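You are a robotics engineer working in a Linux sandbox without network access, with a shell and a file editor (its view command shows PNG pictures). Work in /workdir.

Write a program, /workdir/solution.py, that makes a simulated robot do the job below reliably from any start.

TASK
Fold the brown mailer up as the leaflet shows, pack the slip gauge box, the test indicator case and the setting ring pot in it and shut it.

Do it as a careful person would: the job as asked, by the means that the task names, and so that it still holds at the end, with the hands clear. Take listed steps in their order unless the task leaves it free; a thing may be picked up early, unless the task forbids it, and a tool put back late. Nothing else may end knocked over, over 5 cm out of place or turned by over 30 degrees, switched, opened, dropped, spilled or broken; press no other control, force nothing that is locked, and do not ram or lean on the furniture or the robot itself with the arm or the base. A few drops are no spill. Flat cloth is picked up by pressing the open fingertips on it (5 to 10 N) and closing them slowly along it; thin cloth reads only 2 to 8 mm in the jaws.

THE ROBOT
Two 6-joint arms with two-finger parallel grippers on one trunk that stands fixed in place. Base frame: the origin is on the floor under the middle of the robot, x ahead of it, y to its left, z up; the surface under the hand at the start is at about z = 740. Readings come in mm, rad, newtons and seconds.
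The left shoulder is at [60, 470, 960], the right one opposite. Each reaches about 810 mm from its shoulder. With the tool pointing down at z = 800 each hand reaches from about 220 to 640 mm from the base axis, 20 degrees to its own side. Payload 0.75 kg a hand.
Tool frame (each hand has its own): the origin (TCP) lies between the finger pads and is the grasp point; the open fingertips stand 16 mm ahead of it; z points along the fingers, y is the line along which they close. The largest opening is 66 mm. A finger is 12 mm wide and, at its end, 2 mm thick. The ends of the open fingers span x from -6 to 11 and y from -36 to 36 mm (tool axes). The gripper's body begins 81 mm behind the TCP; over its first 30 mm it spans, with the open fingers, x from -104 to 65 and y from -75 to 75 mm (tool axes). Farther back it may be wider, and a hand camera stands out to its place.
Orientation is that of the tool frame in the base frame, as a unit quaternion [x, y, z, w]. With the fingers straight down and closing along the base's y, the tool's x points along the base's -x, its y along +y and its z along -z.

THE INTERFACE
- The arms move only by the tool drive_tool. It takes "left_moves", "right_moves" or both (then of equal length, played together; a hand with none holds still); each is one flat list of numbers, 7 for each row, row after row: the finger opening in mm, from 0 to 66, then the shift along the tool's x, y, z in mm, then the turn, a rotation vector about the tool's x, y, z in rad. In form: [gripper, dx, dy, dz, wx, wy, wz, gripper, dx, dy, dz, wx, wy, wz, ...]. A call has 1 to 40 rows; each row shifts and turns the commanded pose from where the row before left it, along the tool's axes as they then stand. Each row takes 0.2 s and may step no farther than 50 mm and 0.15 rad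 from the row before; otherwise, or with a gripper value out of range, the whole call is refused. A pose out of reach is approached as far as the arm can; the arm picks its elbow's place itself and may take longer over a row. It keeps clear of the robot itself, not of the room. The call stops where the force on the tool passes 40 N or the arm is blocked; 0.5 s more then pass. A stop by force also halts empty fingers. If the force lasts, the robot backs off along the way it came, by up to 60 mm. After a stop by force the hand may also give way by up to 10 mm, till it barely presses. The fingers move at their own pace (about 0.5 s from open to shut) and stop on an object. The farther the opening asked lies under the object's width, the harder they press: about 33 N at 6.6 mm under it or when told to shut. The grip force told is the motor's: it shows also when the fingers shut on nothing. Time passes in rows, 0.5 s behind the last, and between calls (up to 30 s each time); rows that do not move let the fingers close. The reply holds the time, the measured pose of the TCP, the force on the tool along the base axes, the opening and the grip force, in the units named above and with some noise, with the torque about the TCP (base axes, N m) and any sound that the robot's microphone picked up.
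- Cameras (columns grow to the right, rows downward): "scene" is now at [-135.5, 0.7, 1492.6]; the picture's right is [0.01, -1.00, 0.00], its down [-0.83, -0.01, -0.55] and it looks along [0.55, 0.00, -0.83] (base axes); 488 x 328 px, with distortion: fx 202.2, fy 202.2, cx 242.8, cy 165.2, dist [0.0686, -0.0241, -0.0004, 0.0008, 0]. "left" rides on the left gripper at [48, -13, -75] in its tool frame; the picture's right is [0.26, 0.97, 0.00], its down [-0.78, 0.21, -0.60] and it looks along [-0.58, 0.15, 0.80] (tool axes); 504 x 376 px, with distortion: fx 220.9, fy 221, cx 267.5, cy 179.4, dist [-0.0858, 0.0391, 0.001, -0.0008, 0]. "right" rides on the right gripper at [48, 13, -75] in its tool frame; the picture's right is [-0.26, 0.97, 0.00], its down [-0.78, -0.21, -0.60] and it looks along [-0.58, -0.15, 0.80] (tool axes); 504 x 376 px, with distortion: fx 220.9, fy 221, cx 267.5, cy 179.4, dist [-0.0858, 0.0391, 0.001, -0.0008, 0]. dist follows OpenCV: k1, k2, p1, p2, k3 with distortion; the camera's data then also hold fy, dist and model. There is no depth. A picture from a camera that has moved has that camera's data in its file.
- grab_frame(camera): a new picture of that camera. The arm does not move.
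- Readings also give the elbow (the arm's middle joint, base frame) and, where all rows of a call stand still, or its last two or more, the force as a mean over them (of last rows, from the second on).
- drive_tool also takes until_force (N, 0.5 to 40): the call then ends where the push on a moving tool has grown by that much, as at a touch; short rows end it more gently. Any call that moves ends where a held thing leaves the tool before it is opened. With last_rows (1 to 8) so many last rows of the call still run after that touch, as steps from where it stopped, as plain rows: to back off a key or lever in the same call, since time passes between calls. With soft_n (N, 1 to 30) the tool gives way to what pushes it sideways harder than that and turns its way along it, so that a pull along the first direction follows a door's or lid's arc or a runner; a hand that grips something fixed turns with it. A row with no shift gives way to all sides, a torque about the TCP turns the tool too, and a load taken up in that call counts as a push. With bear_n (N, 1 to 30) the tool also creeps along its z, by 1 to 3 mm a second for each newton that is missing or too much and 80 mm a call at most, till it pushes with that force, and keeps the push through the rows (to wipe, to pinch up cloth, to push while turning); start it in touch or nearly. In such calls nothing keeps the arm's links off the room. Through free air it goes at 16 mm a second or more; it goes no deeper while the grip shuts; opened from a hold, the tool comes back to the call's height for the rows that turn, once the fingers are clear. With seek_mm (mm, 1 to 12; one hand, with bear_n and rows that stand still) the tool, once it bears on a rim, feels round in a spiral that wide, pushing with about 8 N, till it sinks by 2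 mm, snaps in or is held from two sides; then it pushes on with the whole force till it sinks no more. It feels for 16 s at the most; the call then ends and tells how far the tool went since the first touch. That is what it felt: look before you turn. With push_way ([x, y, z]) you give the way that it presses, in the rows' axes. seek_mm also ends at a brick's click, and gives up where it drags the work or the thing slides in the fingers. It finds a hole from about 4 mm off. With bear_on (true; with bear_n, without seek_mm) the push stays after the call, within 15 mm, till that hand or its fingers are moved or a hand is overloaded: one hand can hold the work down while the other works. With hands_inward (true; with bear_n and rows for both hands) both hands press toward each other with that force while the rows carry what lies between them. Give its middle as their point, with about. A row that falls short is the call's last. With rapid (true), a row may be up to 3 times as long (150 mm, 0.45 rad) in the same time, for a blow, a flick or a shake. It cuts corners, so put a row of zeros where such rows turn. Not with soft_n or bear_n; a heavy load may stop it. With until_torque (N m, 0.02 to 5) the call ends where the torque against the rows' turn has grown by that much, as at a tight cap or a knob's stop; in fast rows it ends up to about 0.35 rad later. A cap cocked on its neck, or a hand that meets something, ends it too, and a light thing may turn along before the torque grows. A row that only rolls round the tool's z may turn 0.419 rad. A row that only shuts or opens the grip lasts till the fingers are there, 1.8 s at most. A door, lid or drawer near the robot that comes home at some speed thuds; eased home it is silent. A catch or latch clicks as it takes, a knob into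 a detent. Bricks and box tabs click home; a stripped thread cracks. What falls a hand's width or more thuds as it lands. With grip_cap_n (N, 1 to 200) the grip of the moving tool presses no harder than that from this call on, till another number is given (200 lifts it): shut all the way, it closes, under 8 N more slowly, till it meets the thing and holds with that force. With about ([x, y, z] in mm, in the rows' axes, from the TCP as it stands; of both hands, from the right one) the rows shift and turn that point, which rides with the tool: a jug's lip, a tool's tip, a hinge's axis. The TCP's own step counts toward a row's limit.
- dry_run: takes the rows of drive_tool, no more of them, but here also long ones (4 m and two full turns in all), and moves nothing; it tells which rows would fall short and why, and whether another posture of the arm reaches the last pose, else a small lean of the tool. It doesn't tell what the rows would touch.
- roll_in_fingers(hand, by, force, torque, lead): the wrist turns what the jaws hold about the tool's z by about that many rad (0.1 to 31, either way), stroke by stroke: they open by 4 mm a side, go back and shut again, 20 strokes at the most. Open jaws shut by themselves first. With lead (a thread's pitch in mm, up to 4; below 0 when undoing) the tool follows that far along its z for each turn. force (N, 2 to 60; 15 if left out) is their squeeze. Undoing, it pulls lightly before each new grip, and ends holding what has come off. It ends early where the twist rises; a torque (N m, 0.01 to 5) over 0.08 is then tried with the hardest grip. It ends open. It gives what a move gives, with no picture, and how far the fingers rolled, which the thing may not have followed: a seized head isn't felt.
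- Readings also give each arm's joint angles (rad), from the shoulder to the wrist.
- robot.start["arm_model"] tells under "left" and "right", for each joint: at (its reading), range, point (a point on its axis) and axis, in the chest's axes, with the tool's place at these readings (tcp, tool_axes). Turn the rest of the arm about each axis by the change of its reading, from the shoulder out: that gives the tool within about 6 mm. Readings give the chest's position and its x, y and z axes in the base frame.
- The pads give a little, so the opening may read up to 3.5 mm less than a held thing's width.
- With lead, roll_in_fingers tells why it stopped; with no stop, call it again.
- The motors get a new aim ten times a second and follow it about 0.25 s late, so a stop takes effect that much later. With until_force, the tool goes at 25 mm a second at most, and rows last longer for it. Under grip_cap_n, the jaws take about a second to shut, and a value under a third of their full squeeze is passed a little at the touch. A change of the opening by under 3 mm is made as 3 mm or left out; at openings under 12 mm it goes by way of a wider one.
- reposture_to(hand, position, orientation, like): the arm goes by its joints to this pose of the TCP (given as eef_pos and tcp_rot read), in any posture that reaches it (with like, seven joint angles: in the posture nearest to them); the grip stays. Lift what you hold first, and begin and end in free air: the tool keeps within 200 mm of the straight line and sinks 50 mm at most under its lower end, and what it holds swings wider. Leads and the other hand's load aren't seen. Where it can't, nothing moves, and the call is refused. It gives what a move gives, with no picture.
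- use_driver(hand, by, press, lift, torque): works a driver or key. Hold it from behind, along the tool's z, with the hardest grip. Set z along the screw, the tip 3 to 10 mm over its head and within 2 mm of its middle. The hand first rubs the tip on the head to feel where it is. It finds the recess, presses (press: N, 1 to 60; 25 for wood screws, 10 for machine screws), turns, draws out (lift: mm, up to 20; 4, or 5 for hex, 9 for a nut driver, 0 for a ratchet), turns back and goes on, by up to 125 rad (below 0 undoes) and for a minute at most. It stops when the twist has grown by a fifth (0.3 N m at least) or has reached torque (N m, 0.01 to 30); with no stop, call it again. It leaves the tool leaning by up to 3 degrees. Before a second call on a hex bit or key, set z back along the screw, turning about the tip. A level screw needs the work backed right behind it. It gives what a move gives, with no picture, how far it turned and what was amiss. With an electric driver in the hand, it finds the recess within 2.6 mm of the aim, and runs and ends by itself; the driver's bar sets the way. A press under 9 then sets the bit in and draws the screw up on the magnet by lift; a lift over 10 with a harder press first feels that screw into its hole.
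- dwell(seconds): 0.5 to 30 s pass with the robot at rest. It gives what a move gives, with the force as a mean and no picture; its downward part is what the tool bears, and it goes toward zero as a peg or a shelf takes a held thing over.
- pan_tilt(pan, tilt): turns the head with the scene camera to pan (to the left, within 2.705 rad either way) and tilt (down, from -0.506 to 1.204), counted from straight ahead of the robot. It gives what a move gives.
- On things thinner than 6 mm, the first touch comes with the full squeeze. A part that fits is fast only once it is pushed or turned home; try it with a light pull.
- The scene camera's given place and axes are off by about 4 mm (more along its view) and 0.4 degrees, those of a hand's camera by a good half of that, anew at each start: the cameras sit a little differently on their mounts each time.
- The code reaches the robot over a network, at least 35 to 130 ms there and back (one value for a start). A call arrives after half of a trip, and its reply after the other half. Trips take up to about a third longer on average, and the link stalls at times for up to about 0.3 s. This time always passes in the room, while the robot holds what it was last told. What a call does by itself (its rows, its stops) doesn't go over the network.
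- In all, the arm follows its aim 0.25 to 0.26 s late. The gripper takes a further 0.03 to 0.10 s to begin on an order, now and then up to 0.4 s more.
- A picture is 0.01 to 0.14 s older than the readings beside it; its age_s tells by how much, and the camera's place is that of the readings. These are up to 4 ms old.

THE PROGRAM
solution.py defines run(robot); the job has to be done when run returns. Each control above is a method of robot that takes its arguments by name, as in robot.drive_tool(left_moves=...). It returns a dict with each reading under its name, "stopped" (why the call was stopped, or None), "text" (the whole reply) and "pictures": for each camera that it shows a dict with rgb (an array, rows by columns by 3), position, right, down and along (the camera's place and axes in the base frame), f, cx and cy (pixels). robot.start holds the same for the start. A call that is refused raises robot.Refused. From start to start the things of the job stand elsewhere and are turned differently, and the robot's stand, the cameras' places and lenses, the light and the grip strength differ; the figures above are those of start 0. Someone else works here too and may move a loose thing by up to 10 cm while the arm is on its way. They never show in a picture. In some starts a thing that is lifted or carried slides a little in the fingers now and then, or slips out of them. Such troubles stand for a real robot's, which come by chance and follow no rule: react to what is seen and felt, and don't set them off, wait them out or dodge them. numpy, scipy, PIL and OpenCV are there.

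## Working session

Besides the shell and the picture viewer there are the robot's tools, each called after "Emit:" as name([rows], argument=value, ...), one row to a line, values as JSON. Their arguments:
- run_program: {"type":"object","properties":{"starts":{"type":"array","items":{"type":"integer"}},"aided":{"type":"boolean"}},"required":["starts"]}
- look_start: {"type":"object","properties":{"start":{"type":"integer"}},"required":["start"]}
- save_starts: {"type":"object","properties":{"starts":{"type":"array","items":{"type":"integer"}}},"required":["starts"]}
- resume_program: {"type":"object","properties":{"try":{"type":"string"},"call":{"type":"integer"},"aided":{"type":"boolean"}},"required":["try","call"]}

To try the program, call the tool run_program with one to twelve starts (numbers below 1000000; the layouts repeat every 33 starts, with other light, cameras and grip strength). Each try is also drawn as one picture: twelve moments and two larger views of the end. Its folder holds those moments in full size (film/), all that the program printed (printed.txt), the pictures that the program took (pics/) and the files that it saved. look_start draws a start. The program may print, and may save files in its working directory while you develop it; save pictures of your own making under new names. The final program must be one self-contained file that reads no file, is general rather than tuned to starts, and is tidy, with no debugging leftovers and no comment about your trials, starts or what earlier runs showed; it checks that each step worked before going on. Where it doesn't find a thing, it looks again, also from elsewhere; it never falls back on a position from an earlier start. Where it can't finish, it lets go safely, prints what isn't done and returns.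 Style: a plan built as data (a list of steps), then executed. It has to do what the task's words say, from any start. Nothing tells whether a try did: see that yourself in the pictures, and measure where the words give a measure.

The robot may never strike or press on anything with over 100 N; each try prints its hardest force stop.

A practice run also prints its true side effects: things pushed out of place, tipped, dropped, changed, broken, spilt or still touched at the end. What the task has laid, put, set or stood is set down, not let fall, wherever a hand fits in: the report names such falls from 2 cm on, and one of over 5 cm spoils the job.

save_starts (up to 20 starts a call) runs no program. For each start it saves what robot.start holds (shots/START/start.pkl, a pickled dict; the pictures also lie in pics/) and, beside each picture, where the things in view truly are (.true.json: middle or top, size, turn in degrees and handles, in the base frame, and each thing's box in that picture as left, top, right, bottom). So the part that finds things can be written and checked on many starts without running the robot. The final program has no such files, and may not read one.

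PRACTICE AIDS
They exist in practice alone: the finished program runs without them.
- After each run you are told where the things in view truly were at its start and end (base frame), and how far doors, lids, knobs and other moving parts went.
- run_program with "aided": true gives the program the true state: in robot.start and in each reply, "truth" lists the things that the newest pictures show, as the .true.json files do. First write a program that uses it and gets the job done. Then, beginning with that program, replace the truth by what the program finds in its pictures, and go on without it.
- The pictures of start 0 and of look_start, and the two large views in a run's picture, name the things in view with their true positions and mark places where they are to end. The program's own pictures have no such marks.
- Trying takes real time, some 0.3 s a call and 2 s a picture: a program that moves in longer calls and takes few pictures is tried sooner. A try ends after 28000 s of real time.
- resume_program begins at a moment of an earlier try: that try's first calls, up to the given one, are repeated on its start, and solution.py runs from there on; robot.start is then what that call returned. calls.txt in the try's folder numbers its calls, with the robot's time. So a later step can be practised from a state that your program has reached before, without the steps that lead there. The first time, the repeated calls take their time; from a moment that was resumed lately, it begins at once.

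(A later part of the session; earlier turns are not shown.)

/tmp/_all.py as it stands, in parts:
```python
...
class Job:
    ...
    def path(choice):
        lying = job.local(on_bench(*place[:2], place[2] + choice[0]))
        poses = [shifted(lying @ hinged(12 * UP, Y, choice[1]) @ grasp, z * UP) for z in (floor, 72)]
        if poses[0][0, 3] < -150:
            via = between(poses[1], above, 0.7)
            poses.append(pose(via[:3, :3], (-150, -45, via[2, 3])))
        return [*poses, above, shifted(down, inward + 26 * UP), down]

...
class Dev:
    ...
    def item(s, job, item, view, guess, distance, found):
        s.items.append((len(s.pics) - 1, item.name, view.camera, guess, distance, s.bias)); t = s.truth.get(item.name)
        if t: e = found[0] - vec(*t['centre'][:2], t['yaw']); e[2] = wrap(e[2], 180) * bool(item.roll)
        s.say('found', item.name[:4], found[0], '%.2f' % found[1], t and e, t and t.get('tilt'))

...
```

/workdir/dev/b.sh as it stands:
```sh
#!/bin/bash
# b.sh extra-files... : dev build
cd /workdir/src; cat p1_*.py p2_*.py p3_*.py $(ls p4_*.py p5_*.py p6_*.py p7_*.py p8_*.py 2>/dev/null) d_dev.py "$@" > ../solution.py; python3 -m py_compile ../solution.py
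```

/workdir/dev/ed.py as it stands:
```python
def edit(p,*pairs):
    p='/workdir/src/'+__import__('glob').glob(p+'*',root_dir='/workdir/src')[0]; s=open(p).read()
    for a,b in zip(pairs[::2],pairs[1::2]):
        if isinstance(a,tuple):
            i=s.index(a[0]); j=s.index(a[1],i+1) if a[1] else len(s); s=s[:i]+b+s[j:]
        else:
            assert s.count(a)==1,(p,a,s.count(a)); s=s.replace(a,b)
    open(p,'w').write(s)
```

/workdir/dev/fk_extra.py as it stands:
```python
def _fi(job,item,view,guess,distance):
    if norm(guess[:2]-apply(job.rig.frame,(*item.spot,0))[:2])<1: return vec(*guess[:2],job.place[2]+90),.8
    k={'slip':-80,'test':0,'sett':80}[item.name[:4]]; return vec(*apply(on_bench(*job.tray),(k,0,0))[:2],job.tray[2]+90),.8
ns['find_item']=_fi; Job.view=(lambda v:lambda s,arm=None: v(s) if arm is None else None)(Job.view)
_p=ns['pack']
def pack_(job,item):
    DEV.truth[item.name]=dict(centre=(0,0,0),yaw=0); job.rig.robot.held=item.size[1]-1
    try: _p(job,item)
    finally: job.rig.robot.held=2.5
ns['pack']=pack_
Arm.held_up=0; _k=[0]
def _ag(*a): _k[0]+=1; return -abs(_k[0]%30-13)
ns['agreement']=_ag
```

```bash
cd /workdir; python3 - <<'E'
import sys; sys.path.insert(0,'dev')
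from ed import edit
edit('p7',"(-0.35, 0.25), (55, 3), -18)","(-0.35, 0.25), (54, 3), -18)","(-0.4, 0.4), (2, -3), 0))","(-0.4, 0.4), (1, -3), 0))",
"(0, 3, -3)[job.attempt % 3]","(0, -2, 2)[job.blocked[item.name] % 3]",
"""            if arm.width < width - 5 or arm.held_up > 9:
""","""            if arm.width < width - 5 or arm.held_up > 9:
                job.blocked[item.name] += 1
""")
edit('p5',"""        self.attempt = 0
""","""        self.blocked = Counter()        # how often each thing has not come down at its spot
        self.attempt = 0
""")
edit('p1',"from collections import namedtuple","from collections import Counter, namedtuple")
E
dev/b.sh; timeout 500 python3 dev/fk.py 3 6 2>&1 | tail -5; rm -rf /tmp/src_089; cp -r src /tmp/src_089
```

```text
3 t 497 leaf [ 685. -185.  -10.] tray [449.   12.3 176. ] [322. 324. 180.] drags 3 {'back wall up:bench': -5}
     239 !! Stopped (roll the right wall and lock it). Not done: roll the right wall and lock it; roll the left wall and lock it; bring the box to the middle; draw the tray out from under the stand; pack the slip gauge box; pack the test indicator case; pack the setting ring pot; slide the tray aside; crease the tuck flap; fold the wings in and lower the lid; shut the lid; clear the tray's place; slide the tray back
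6 t 495 leaf [ 645. -140.  -16.] tray [362.7  21.7 176. ] [280. 324. 180.] drags 3 {'back wall up:bench': -3}
     239 !! Stopped (roll the right wall and lock it). Not done: roll the right wall and lock it; roll the left wall and lock it; bring the box to the middle; draw the tray out from under the stand; pack the slip gauge box; pack the test indicator case; pack the setting ring pot; slide the tray aside; crease the tuck flap; fold the wings in and lower the lid; shut the lid; clear the tray's place; slide the tray back
```

```bash
cd /workdir && cat dev/b.sh && wc -l src/*.py solution.py && cat dev/fk.py | head -120
```

```text
#!/bin/bash
# b.sh extra-files... : dev build
cd /workdir/src; cat p1_*.py p2_*.py p3_*.py $(ls p4_*.py p5_*.py p6_*.py p7_*.py p8_*.py 2>/dev/null) d_dev.py "$@" > ../solution.py; python3 -m py_compile ../solution.py
   113 src/d_dev.py
   136 src/p1_geometry.py
   336 src/p2_arms.py
   130 src/p3_mailer.py
   270 src/p4_vision.py
   275 src/p5_job.py
   534 src/p6_fold.py
   354 src/p7_pack.py
   109 src/p8_plan.py
    29 src/x1.py
  2257 solution.py
  4543 total
"""offline dry run of solution.py from saved starts: fk.py START... ; vision is faked after the survey"""
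import sys,pickle,json,glob,numpy as np,os
ns={}; exec(compile(open('/workdir/solution.py').read(),'/workdir/solution.py','exec'),ns); globals().update({k:v for k,v in ns.items() if k[0]!='_' and k!='print'})
class Fake:
    class Refused(Exception): pass
    def __init__(s,n):
        s.start=pickle.load(open(f'/workdir/shots/{n}/start.pkl','rb')); s.true={t['name']:t for c in ('left','right','scene') for t in json.load(open(f'/workdir/shots/{n}/pics/000_{c}.true.json'))['things']}
        s.pic=s.start['pictures']['scene']
        for f in glob.glob(f'/workdir/runs/*_start{n}/log.pkl')[::-1]:
            if f.split('/')[-2]>='069':
                L=pickle.load(open(f,'rb'))
                if L['pics'] and L['pics'][0]['cam']=='scene' and L['pics'][0]['n']<8: s.pic=L['pics'][0]; break
        s.rig=Rig(s); s.q={a.name:a.reading() for a in s.rig.arms}; s.T={a.name:a.forward(a.reading()) for a in s.rig.arms}; s.g={'left':66,'right':66}; s.t=0; s.worst={}; s.job=None
    def rep(s):
        r=dict(s.start,stopped=None,text='heard: click',time_s=round(s.t,1))
        for a in s.rig.arms:
            h=a.name; q=a.solve(s.T[h],s.q[h])
            if q is None: raise RuntimeError('cmd unreachable')
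            if np.abs(q-s.q[h]).max()>.5: DEV.say('JUMP',h,q,s.q[h],loud=True)
            s.q[h]=q; r[h+'_joint angles']=np.insert(q,2,0); r[h+'_eef_pos']=s.T[h][:3,3]; r[h+'_grip_width']=max(s.g[h],s.held)
        return r
    held=2.5
    def check(s):
        B=[a.balls(s.q[a.name],s.g[a.name]) for a in s.rig.arms]; A=np.vstack(B); c=A[:,:3]
        d=dict(stand=(np.hypot(np.maximum(c[:,0]-165,0),np.maximum(c[:,2]-850,0))-A[:,3]).min(),arms=(norm(B[0][:,None,:3]-B[1][:,:3])-B[0][:,None,3]-B[1][:,3]).min(),
               bench=min((b[8:,2]-b[8:,3]).min() for b in B)-BENCH,lim=100*min(a.margin(s.q[a.name]) for a in s.rig.arms))
        if s.job.leaflet is not None: d['leaf']=(s.job.leaflet_distance(c)-A[:,3]).min()
        for k,v in d.items():
            if v<min(s.worst.get((DEV.tag,k),99),4): s.worst[DEV.tag,k]=v
    def drive_tool(s,**k):
        R={h:np.reshape(k.get(h+'_moves',[]),(-1,7)) for h in ('left','right')}
        for i in range(max(map(len,R.values()))):
            for h in R:
                if len(R[h]):
                    row=R[h][i]; assert np.linalg.norm(row[1:4])<=50 and np.linalg.norm(row[4:])<=0.15,(h,row)
                    s.T[h]=s.T[h]@twist(row[4:],row[1:4]); s.g[h]=row[0]
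            s.rep(); s.check()
        s.t+=.5+max(len(v) for a,v in k.items() if 'moves' in a)/35
        return s.rep()
    def reposture_to(s,hand,position,orientation,like):
        s.T[hand]=pose(Rotation.from_quat(orientation).as_matrix(),position); s.q[hand]=np.delete(np.array(like),2); s.t+=3; return s.rep()
    def grab_frame(s,camera): s.t+=.3; return dict(text='',pictures={camera:s.pic if camera=='scene' else s.start['pictures'][camera]})
    def dwell(s,seconds): s.t+=seconds; return s.rep()
    def __getattr__(s,n): return lambda **k: s.rep()
def look(job,creases=()):
    for a in job.arms: job.withdraw(a)
    return [None]*3
def cal(job): job.rounds.append(job.place)
Job.look=look; Job.glance=lambda *a,**k:None; ns['find_tray']=lambda *a:None; ns['cover']=lambda *a:0
ns['PLAN'][:]=[p._replace(act=cal) if p.act==Job.calibrate else p for p in PLAN]
DEV.angles=lambda f=0:dict(back=24); DEV.before=lambda *a:None; DEV.save=lambda:None; DEV.trouble=lambda j:None
_i=Job.__init__
def init(j,r): _i(j,r); r.job=j
Job.__init__=init
if os.path.exists('/workdir/dev/fk_extra.py'): exec(open('/workdir/dev/fk_extra.py').read())
v='-v' in sys.argv
for n in [int(a) for a in sys.argv[1:] if a!='-v'] or range(33):
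    DEV.__init__(); F=Fake(n); run(F); j=F.job
    print(n,'t %.0f'%F.t,'leaf',j.leaflet,'tray',j.tray_home,j.tray_away,'drags',sum('== slide the blank' in l for _,l in DEV.lines),{k[0][-12:]+':'+k[1]:round(x) for k,x in F.worst.items()})
    for loud,l in DEV.lines:
        if v and loud or '!!' in l and 'is folded' not in l or 'JUMP' in l or 'Trace' in l: print('    ',l)
```

```bash
cd /workdir && cat src/p7_pack.py && cat src/p8_plan.py
```

```text
# -------------------------------------------------------------------------------------- packing it

PACKING_SITE = vec(394, -15, -90)
# Its size and its label's (see block), its ranges of warmth and greenness, and where and how far
# rolled inward it is set down in the box.
Item = namedtuple('Item', 'name size label warmth greenness spot roll')
ITEMS = (Item('slip gauge box', (72, 42, 20, 4), (50, 14, 0, 0), (0.28, 2), (-0.35, 0.25), (54, 3), -18),
         Item('test indicator case', (66, 46, 21, 5), (40, 20, 0, 0), (0.4, 3), (-3, -0.4), (-53, 3), 18),
         Item('setting ring pot', (42, 42, 21, 21), (27, 19, 0, 0), (-3, -0.35), (-0.4, 0.4), (1, -3), 0))


def shift_box(job, site):
    """Pushes the box sideways to a site between the open fingers of both hands."""
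    def side(arm, x, z):
        return aim((x, 0, z), 180, 45, side=-arm.side)

    def squeezing(share, force):
        place = job.local(between(job.rig.frame, on_bench(*site), share))
        return {arm: Way(place @ side(arm, 98, 20), force * arm.side * place[:3, 0]) for arm in job.arms}
    for arm in job.arms:
        arm.travel(side(arm, 140, 55), 66)
    job.glance(job.left)
    job.rig.move({arm: [side(arm, 118, 22), side(arm, 106, 20)] for arm in job.arms}, step=12)
    ways = [squeezing(share, 6) for share in np.linspace(0, 1, 6)]
    job.rig.move({arm: [way[arm] for way in ways] for arm in job.arms}, step=12)
    job.place = site
    DEV.st('shifted', job.left)  #dev
    job.rig.move({arm: [side(arm, 118, 22), side(arm, 140, 55)] for arm in job.arms})


def centre_box(job):
    """Takes the box by its front wall as long as the lid's flaps leave room for a hand there."""
    upright = job.angles['lid'] < 10 and job.angles['tuck'] < 20
    (carry if upright else shift_box)(job, PACKING_SITE)


def floor_at(job, place):
    """The height of what a thing stands on: the tray, the box's base or the bench."""
    point = vec(*place[:2], BENCH + 1)
    on_tray = (abs(apply(inverse(on_bench(*job.tray)), point)[:2]) < vec(*TRAY[:2]) / 2).all()
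    return TRAY_FLOOR if on_tray else CARD * (job.mailer_distance(point) < 1)


def find_item(job, item, view, guess, distance):
    """The place of a thing by its colour and its white label, and how clear it is."""
    colour = (cv2.inRange(view.warmth, *item.warmth) & cv2.inRange(view.greenness, *item.greenness)) / 255
    pale = (soft(abs(view.warmth - 0.05), 0.28, 0.18) * soft(abs(view.greenness), 0.25, 0.15)
            * (view.light > 0.5 * np.percentile(view.light, 75)))
    free = on_map(np.minimum(job.support + 40, job.clutter + 20), view.ground()) > 0
    floor, yaws = floor_at(job, guess), range(0, 180, 10)
    layers = ((block(item.size, 6, floor), -0.5), (block(item.size, 0, floor), 1),
              (block(item.label, 0, floor + item.size[2]), -2))
    DEV.item(job, item, view, guess, distance, seek_layers(view, (colour - pale) * free, layers, guess, distance, yaws, 2))  #dev
    return seek_layers(view, (colour - pale) * free, layers, guess, distance, yaws, 2)


def locate(job, item):
    """Looks for a thing with the left hand's camera: on the tray, then elsewhere on the bench."""
    tray, home, box = (vec(*place[:2], BENCH) for place in (job.tray, job.tray_home, job.place))
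    best, best_clearness = None, 0.33
    for target in (tray - 30 * X, box - 45 * X, (tray + box) / 2, tray + 110 * X, home - 70 * X, home + 90 * X):
        T = viewpoint(job.left, target, 0, 85, 0, 330)
        if T is not None:
            job.left.travel(job.local(T), 66)
            job.rig.wait(0.5)
            place, clearness = find_item(job, item, job.view(job.left), target, 230)
            if clearness > best_clearness:
                best, best_clearness = place, clearness
        if best_clearness > 0.44 + 0.08 * job.attempt:
            break
    return best


def at_its_spot(job, item, place):
    x, y, yaw = place_of(job.local(on_bench(*place))) - (*item.spot, 90)
    if not item.roll:
        return abs(x) < 20 and abs(y) < 22
    return abs(x) < 8 and abs(y) < 12 and abs(wrap(yaw, 180)) < 10


def carrying_path(job, item, place):
    """The poses of the hand from the grasp of a thing, low over the bench, to its spot in the box."""
    arm, width, grasp = job.left, item.size[1], aim((0, 3, 9.5), 90, 62)
    spot = vec(item.spot[0] + (0, -2, 2)[job.blocked[item.name] % 3], item.spot[1], CARD)
    down = shifted(hinged(np.sign(item.roll) * width / 2 * X, Y, item.roll) @ grasp, spot)
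    inward = 3 * np.sign(item.roll) * X
    above, floor = shifted(down, inward + (0, -14, 68)), floor_at(job, place)

    def path(choice):
        lying = job.local(on_bench(*place[:2], place[2] + choice[0]))
        poses = [shifted(lying @ hinged(12 * UP, Y, choice[1]) @ grasp, z * UP) for z in (floor, 72)]
        if poses[0][0, 3] < -150:
            via = between(poses[1], above, 0.7)
            poses.append(pose(via[:3, :3], (-150, -45, via[2, 3])))
        return [*poses, above, shifted(down, inward + 26 * UP), down]

    def ease(choice):
        poses = path(choice)[:-2]
        poses = [between(a, b, share) for a, b in zip(poses, poses[1:]) for share in (0, 0.25, 0.5, 0.75, 1)]
        joints = [arm.solve(job.rig.frame @ T) for T in poses]
        if min(map(arm.margin, joints)) < 0.08 or np.abs(np.diff(joints, axis=0)).max() > 0.8:
            return -np.inf
        balls = vec(*(arm.balls(q, width + 16) for q in joints))
        fingers = (job.mailer_distance(balls[0, :8, :3] + 12 * UP) - balls[0, :8, 3]).min()
        stand = (stand_distance(balls[0, :, :3]) - balls[0, :, 3]).min()
        room = min(job.rig.room(balls[:, 8:]).min(), 3 * fingers + 12, stand - 16, 12)
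        return room - abs(choice[1]) / 4 - abs(joints[0][3]) - np.abs(joints[0] - joints[-1]).max()
    choice = max(itertools.product((-90, 90) if item.roll else range(0, 360, 30), (0, -15, 15)), key=ease)
    if np.isinf(ease(choice)):
        raise Setback(f'the {item.name} is out of reach')
    DEV.say('grasp', choice, '%.0f' % ease(choice))  #dev
    return path(choice)


def pick_up(job, item, place):
    """Grips a thing after a close look at it; gives the path on which it is to be carried."""
    arm, width = job.left, item.size[1]
    grasp = carrying_path(job, item, place)[0]
    arm.travel(shifted(grasp, 80 * UP - 25 * unit(grasp[:3, 2] * (1, 1, 0))), 66)
    job.rig.wait(0.5)
    place, clearness = find_item(job, item, job.view(arm), place, 36)
    path = carrying_path(job, item, place)
    if clearness < 0.33:
        raise Setback(f'the {item.name} is not where it was')
    arm.travel(shifted(path[0], 55 * UP), width + 18)
    arm.move(shifted(path[0], 22 * UP))
    arm.learn()
    arm.move(path[0], step=10)
    if arm.held_up > 7 or abs(arm.set_grip(0) - width + 1) > 3.5:
        raise Setback(f'the {item.name} is not between the fingers')
    DEV.st('grip', arm)  #dev
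    return path


def pack(job, item):
    """Takes a thing from where it lies and sets it down in the box, or else back where it was."""
    arm, width = job.left, item.size[1]
    job.stand_aside(job.right)
    place = locate(job, item)
    if place is None:
        raise Setback(f'the {item.name} is not in sight')
    if not at_its_spot(job, item, place):
        path = pick_up(job, item, place)
        try:
            arm.move(*path[1:-2], carrying=True, step=24)
            job.glance(arm)
            arm.move(path[-2], carrying=True)
            arm.learn(0.8 * (arm.held_up < 7))
            arm.move(shifted(path[-1], -UP), step=8, carrying=True)
            DEV.st('down', arm)  #dev
            if arm.width < width - 5 or arm.held_up > 9:
                job.blocked[item.name] += 1
                raise Setback(f'the {item.name} has not come down at its spot')
        except Setback:
            if arm.width > width - 5:
                arm.move(shifted(arm.goal, (path[1] - arm.goal)[2, 3] * UP), *path[2:-3], path[1], path[0], step=15)
            raise
        arm.set_grip(width + 5)
        inward = np.sign(item.roll) * X
        arm.move(shifted(path[-1], 4 * inward + 20 * UP), shifted(path[-1], 20 * inward + (0, -45, 110)))
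        job.rig.wait(0.5)
        place, clearness = find_item(job, item, job.view(arm), apply(job.rig.frame, (*item.spot, 0)), 36)
        DEV.say('item', apply(inverse(DEV.place()), DEV.truth[item.name]['centre']), wrap(DEV.truth[item.name]['yaw'] - place_of(DEV.place())[2] - 90, 180), DEV.truth[item.name].get('tilt'), loud=True) if DEV.truth else 0  #dev
        if clearness < 0.3 or not at_its_spot(job, item, place):
            raise Setback(f'the {item.name} is not seen at its spot')
    job.notes.add(item.name)


# ------------------------------------------------------------------------------------- shutting it

def fold_tuck(job):
    """Creases the tuck flap between the fingers, while the other hand holds the lid by its side."""
    arm, holder, lid = job.right, job.left, job.angles['lid']

    def hold(*args, **options):
        return at_flap(flap_frame(job, -1, lid, 170), 15, -1, *args, **options)

    def flap(*args, **options):
        return at_flap(flap_frame(job, 0, lid), 30, -1, *args, **options)
    start = job.angles['tuck']
    holder.travel(hold(75, 18, 36).pose, 36)
    job.glance(holder)
    holder.move(hold(-12, 18, 36))
    pinch(holder, 'the lid')
    holder.move(hold(-12, force=-6 * UP))
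    DEV.st('hold', holder)  #dev
    arm.travel(flap(62, 18, 36, start).pose, 36)
    arm.move(flap(12, 18, 36, start))
    pinch(arm, 'the tuck flap')
    job.rig.move({holder: [hold(-12, force=vec(0, 2, -6))],
                  arm: [flap(12, turn=a) for a in np.linspace(start, 92, 8)]})
    DEV.st('p92', arm)  #dev
    job.rig.wait(5)
    arm.move(*(flap(12, turn=a) for a in (80, 65, 54)))
    arm.set_grip(30)
    arm.move(flap(70, 15, 30, 54))
    holder.move(hold(-12))
    holder.set_grip(24)
    holder.move(hold(65, 12, 24))
    job.angles['tuck'] = 52


def on_lid(job, angle, y, gap=0, force=0):
    """The right hand's shut fingers on the sloping lid, at a given y."""
    frame = job.frames(lid=angle)['lid']
    point = apply(frame, (20, 109.5, 0))
    point = point + frame[:3, 1] * (y - point[1]) / frame[1, 1] + gap * UP
    T = aim(ZERO, 190, 45)
    corner = max((vec(x, w, 16) for x in (-2, 8) for w in (-2, 2)), key=lambda c: T[:3, :3] @ c @ frame[:3, 2])
    return Way(shifted(T, point - apply(T, corner)), -force * UP)


def fold_wings(job):
    """Creases the lid and both wings, and lowers the lid so that the wings stay inside the walls."""
    def both(path, **options):
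        job.rig.move({arm: path(-arm.side) for arm in job.arms}, **options)

    def wing(s, lid, *args, y=168, lean=15, **options):
        return at_flap(flap_frame(job, s, lid, y), -lean * s, -s, *args, **options)

    def sweep(s, lid, angle, force=None):
        """The inside finger, come round to the wing's outside, wedges it toward the other finger."""
        r, d = 28, ramp(angle, (0, 45, 90, 150), (8, 4, 1.5, 2))
        u, n = r * cos(angle) + d * sin(angle), r * sin(angle) - d * cos(angle)
        if force is None:
            force = flap_frame(job, s, lid)[:3, :3] @ vec(-sin(angle), 0, cos(angle)) * 3 * soft(angle, 60, 80)
        grip = ramp(angle, (0, 70, 102, 112), (10, n + 17, n + 17, n + 4))
        return wing(s, lid, u, n, grip, force=force, y=180, lean=22)

    def leave(s):
        return [wing(s, 46, u, n, 38, y=180, lean=22) for u, n in ((0, 30), (20, 28), (50, 28))]

    def bend(angles):
        lid = 2 if max(angles.values()) > 90 else 10
        both(lambda s: [wing(s, lid, 12, turn=a) for a in np.linspace(bent[s], angles[s], 7)[1:]])
        bent.update(angles)

    def check(caught, where):
        if caught:
            job.angles.update({'lid': 14, 'left wing': 62, 'right wing': 62})
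            raise Setback(f'a wing has caught {where}')

    def lower(angle, force):
        job.right.move(on_lid(job, angle, -5, 0, force), step=10)
        DEV.st('lower', job.right)  #dev
        check(job.right.held_up > 8, 'on its wall')
    start = job.angles['lid']
    bent = {s: job.angles[f'{SIDES[s]} wing'] for s in SIDES}
    for arm in job.arms:
        arm.travel(shifted(wing(-arm.side, start, 100, 22, 44, bent[-arm.side]).pose, 30 * UP), 44, wrist=-1)
    job.glance(job.left)
    both(lambda s: [wing(s, start, u, 22, 44, bent[s]) for u in (60, 12)])
    both(lambda s: [wing(s, start, 12, turn=bent[s])], settle=4)
    if not all(0.7 < arm.width < 6 for arm in job.arms):
        raise Setback('a wing is not between the fingers')
    DEV.st('pinch', job.left)  #dev
    if max(bent.values()) < 20:
        both(lambda s: [wing(s, a, 12, force=vec(0, -soft(a, 10, 16), -5)) for a in (start, 8, 16, 24, 32, 20, 10)])
    DEV.st('L10', job.left)  #dev
    for s in SIDES:
        bend({s: 108, -s: 60})
        job.rig.wait(SETTING_TIME)
        DEV.st('p108', job.arms[s > 0])  #dev
        bend({s: 60, -s: 60})
    both(lambda s: [wing(s, 10, 12, 12, 24, 60)], settle=2)
    both(lambda s: [wing(s, 10, 60, 12, 24, 60), wing(s, 10, 64, 12, 24, 30), wing(s, 10, 46, 18, 24)])
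    DEV.st('off', job.left)  #dev
    both(lambda s: [sweep(s, 10, a) for a in (55, 65, 75, 90, 102, 112)])
    DEV.st('w112', job.left)  #dev
    DEV.st('w112', job.right)  #dev
    check(any(arm.width > arm.grip + 4 for arm in job.arms), 'between the fingers')
    both(lambda s: [sweep(s, a, 112, vec(-3 * s, -1, -2)) for a in (15, 25, 35, 46)])
    DEV.st('L46', job.left)  #dev
    job.angles.update({'lid': 46, 'left wing': 100, 'right wing': 100})
    job.right.move(*leave(1))
    job.right.travel(on_lid(job, 46, -5, 35).pose, 0, wrist=-1)
    lower(46, 2)
    job.left.move(*leave(-1), shifted(leave(-1)[-1].pose, vec(-60, -30, 30)))
    for angle in (56, 72):
        lower(angle, 3)
    job.rig.wait(3)
    DEV.st('pushed', job.right)  #dev
    job.right.move(on_lid(job, 55, -5, 0, 1), on_lid(job, 42, -5), on_lid(job, 40, -5, 40))
    job.angles.update({'lid': 40, 'left wing': 88, 'right wing': 88})


def shut_lid(job):
    """Steers the tuck flap behind the front wall with one finger and closes the lid with the other."""
    arm, backstop = job.left, job.right
    lid, tuck = job.angles['lid'], job.angles['tuck']

    def behind(y, z, force=0):
        T = tool(ZERO, heading(180, 52) - np.tan(np.radians(12)) * Y, -Y)
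        return Way(with_finger(T, -UP, 60, vec(28, y, z)), -force * UP)

    def fork(dip):
        return tool(ZERO, heading(90, dip) + 0.3 * X, -X)

    def steer(a, b, r, grip, gap=0):
        """The front finger on the tuck flap, with the lid at the angle a and the flap at b."""
        frames = job.frames(lid=a, tuck=b)
        point = apply(frames['tuck'], (0, 219 + r, -gap))
        push = ramp(b, (tuck, 92), (0, 175)) / r
        weight = max(0, ramp(a, (40, 70), (20, 220)) - push * (r + 109.5 * cos(b))) / 75 * (grip < 45)
        force = frames['tuck'][:3, :3] @ vec(0, ramp(b, (60, 100), (-0.4, 0)), 1) * push
        T = with_finger(fork(ramp(b, (50, 105), (86, 76))), -Y, grip, point)
        return Way(shifted(T, T[:3, 2]), force + frames['lid'][:3, 2] * weight, grip)

    def close(a, grip, dip, force, gap=0):
        frame = job.frames(lid=a)['lid']
        return Way(with_finger(fork(dip), Y, grip, apply(frame, (0, 182, -gap))), force * frame[:3, 2], grip)
    backstop.travel(behind(78, 60).pose, 60)
    arm.travel(shifted(steer(lid, tuck, 32, 50, 25).pose, 20 * UP), 50)
    job.glance(arm)
    backstop.move(behind(72, 20), behind(66, 8), step=20)
    backstop.learn()
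    backstop.move(behind(62, 6), behind(62, 0), behind(62, 0, 10), step=4)
    arm.move(steer(lid, tuck, 32, 50, 10))
    arm.learn()
    DEV.st('stop', backstop)  #dev
    top = max(lid + 2, 50)
    for b in np.linspace(tuck, 104, 5):
        arm.move(steer(ramp(b, (tuck, 76), (lid, top)), b, 32, 50), step=10)
        DEV.st('t%.0f' % b, arm)  #dev
        arm.learn(0.5)
    arm.move(Way(arm.goal, job.rig.frame[:3, :3].T @ arm.force), grip=38, settle=2)
    for a, b in ((52, 116), (58, 116), (64, 116), (69, 114), (73, 110)):
        if a > lid:
            arm.move(steer(a, b, 38 * cos(a - 14) / sin(b), 38), step=10)
            DEV.st('%d/%d' % (a, b), arm)  #dev
            arm.learn(0.5)
    arm.trim = np.zeros(6)
    arm.move(close(74, 46, 76, 2.5), close(76, 56, 78, 3))
    DEV.st('away', arm)  #dev
    for a, force in ((82, 4), (87, 5), (90, 8), (90, 12)):
        arm.move(close(a, 56, 80, force), settle=2)
        DEV.st('L%d' % a, arm)  #dev
    job.rig.wait(SETTING_TIME)
    if arm.held_up < 7.5:
        job.notes.add('lid pressed home')
    job.rig.move({arm: [close(90, 56, 80, 0), close(90, 56, 80, 0, 80)], backstop: [behind(62, 0), behind(78, 60)]})
    job.angles.update(lid=91, tuck=88)


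def in_trays_way(job):
    """How far the box has to go to the right, so that the tray can come back."""
    box = apply(job.rig.frame, block((200, 116, 0, 0)))
    return box[:, 1].max() + 35 - tray_outline(job.tray_home)[:, 1].min()


def clear_tray_home(job):
    shift_box(job, vec(PACKING_SITE[0], job.place[1] - in_trays_way(job) - 10, -90))


# ---------------------------------------------------------------------------------------- the plan

# What is done, how it is told that it is done, the creases that it may turn, the steps that must
# still hold when it is tried, and how often it may be tried.
Step = namedtuple('Step', 'title act done creases needs tries', defaults=((), (), 4))
FOR_WALLS = Step('turn the box to face the robot', lambda job: carry(job, wall_site(job)),
                 lambda job: near(job.place, wall_site(job), 45, 10), ['front'])
FOR_PACKING = Step('bring the box to the middle', centre_box, lambda job: near(job.place, PACKING_SITE, 22, 5))
TRAY_ASIDE = Step('slide the tray aside', lambda job: move_tray(job, job.tray_away),
                  lambda job: near(job.tray, job.tray_away, 20, 20))
FLAT = Step('slide the blank between the hands', drag_blank,
            lambda job: near(job.place, job.flat_site, 14, 5), tries=10)
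FOR_BACK = Step('bring the blank back between the hands', lambda job: carry(job, job.flat_site),
                lambda job: near(job.place, job.flat_site, 24, 7), ['front'])


def least(job, *creases):
    return min(job.angles[name] for name in creases)


def ears(s):
    creases = named(s, 'front ear', 'back ear')
    return Step(f'fold the {SIDES[s]} ears in', lambda job: fold_ears(job, s),
                lambda job: least(job, *creases) > 78, ['front', 'back', *creases], [FOR_WALLS])


def wall(s):
    return Step(f'roll the {SIDES[s]} wall and lock it', lambda job: roll_wall(job, s),
                lambda job: f'{SIDES[s]} wall' in job.notes and job.angles[f'{SIDES[s]} outer'] > 80,
                ['front', 'back', *named(s, 'outer', 'top', 'inner')], [FOR_WALLS, ears(s)])


def packing(item):
    return Step(f'pack the {item.name}', lambda job: pack(job, item), lambda job: item.name in job.notes,
                needs=[FOR_PACKING], tries=6)


LID_PARTS = ['lid', 'tuck', 'left wing', 'right wing']
WINGS = Step('fold the wings in and lower the lid', fold_wings,
             lambda job: job.angles['lid'] > 30 and least(job, 'left wing', 'right wing') > 76,
             LID_PARTS, [FOR_PACKING], 3)
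PLAN = [
    Step('find the things', Job.survey, lambda job: 'charted' in job.notes),
    Step('get to know the arms', Job.calibrate, lambda job: len(job.rounds) > 0),
    Step('find the things more exactly', Job.survey, lambda job: 'charted exactly' in job.notes),
    TRAY_ASIDE,
    FLAT,
    Step('get to know the arms at the site', Job.calibrate, lambda job: len(job.rounds) > 1),
    Step('break the front and back creases', open_up,
         lambda job: job.angles['front'] > 28 and job.angles['back'] > 14, ['front', 'back', 'lid'], tries=3),
    Step('stand the back wall up', raise_back, lambda job: job.angles['back'] > 80,
         ['back', 'lid', 'left back ear', 'right back ear'], [FOR_BACK], 3),
    FOR_WALLS,
    ears(-1),
    ears(1),
    wall(1),
    wall(-1),
    FOR_PACKING,
    Step('draw the tray out from under the stand', draw_tray_out,
         lambda job: tray_outline(job.tray)[:, 0].min() > UNDER_STAND + 20),
    *map(packing, ITEMS),
    TRAY_ASIDE,
    Step('crease the tuck flap', fold_tuck, lambda job: job.angles['tuck'] > 38, ['lid', 'tuck'], [FOR_PACKING]),
    WINGS,
    Step('shut the lid', shut_lid, lambda job: 'lid pressed home' in job.notes and least(job, 'lid', 'tuck') > 78,
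         LID_PARTS, [FOR_PACKING, WINGS]),
    Step("clear the tray's place", clear_tray_home, lambda job: in_trays_way(job) < 5),
    Step('slide the tray back', lambda job: move_tray(job, job.tray_home),
         lambda job: near(job.tray, job.tray_home, 20, 10)),
]


class Unfinished(Exception):
    """A step has failed as often as it may."""


def carry_out(job, step):
    for attempt in range(step.tries):
        if step.done(job):
            return
        for needed in step.needs:
            carry_out(job, needed)
        DEV.begin(job, step, attempt)  #dev
        job.attempt = attempt
        try:
            step.act(job)
        except Setback as setback:
            print(f'{step.title}: {setback}')
            DEV.trouble(job)  #dev
            job.back_off()
        if job.rounds:
            job.look(step.creases)
    if not step.done(job):
        raise Unfinished(step.title)


def run(robot):
    job = Job(robot)
    for index, step in enumerate(PLAN):
        if DEV.skip(job, index): continue  #dev
        try:
            carry_out(job, step)
        except (Setback, Unfinished) as trouble:
            job.back_off()
            print(f'Stopped ({trouble}). Not done: ' + '; '.join(step.title for step in PLAN[index:]))
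            return
    print('The mailer is folded, packed and shut.')
```

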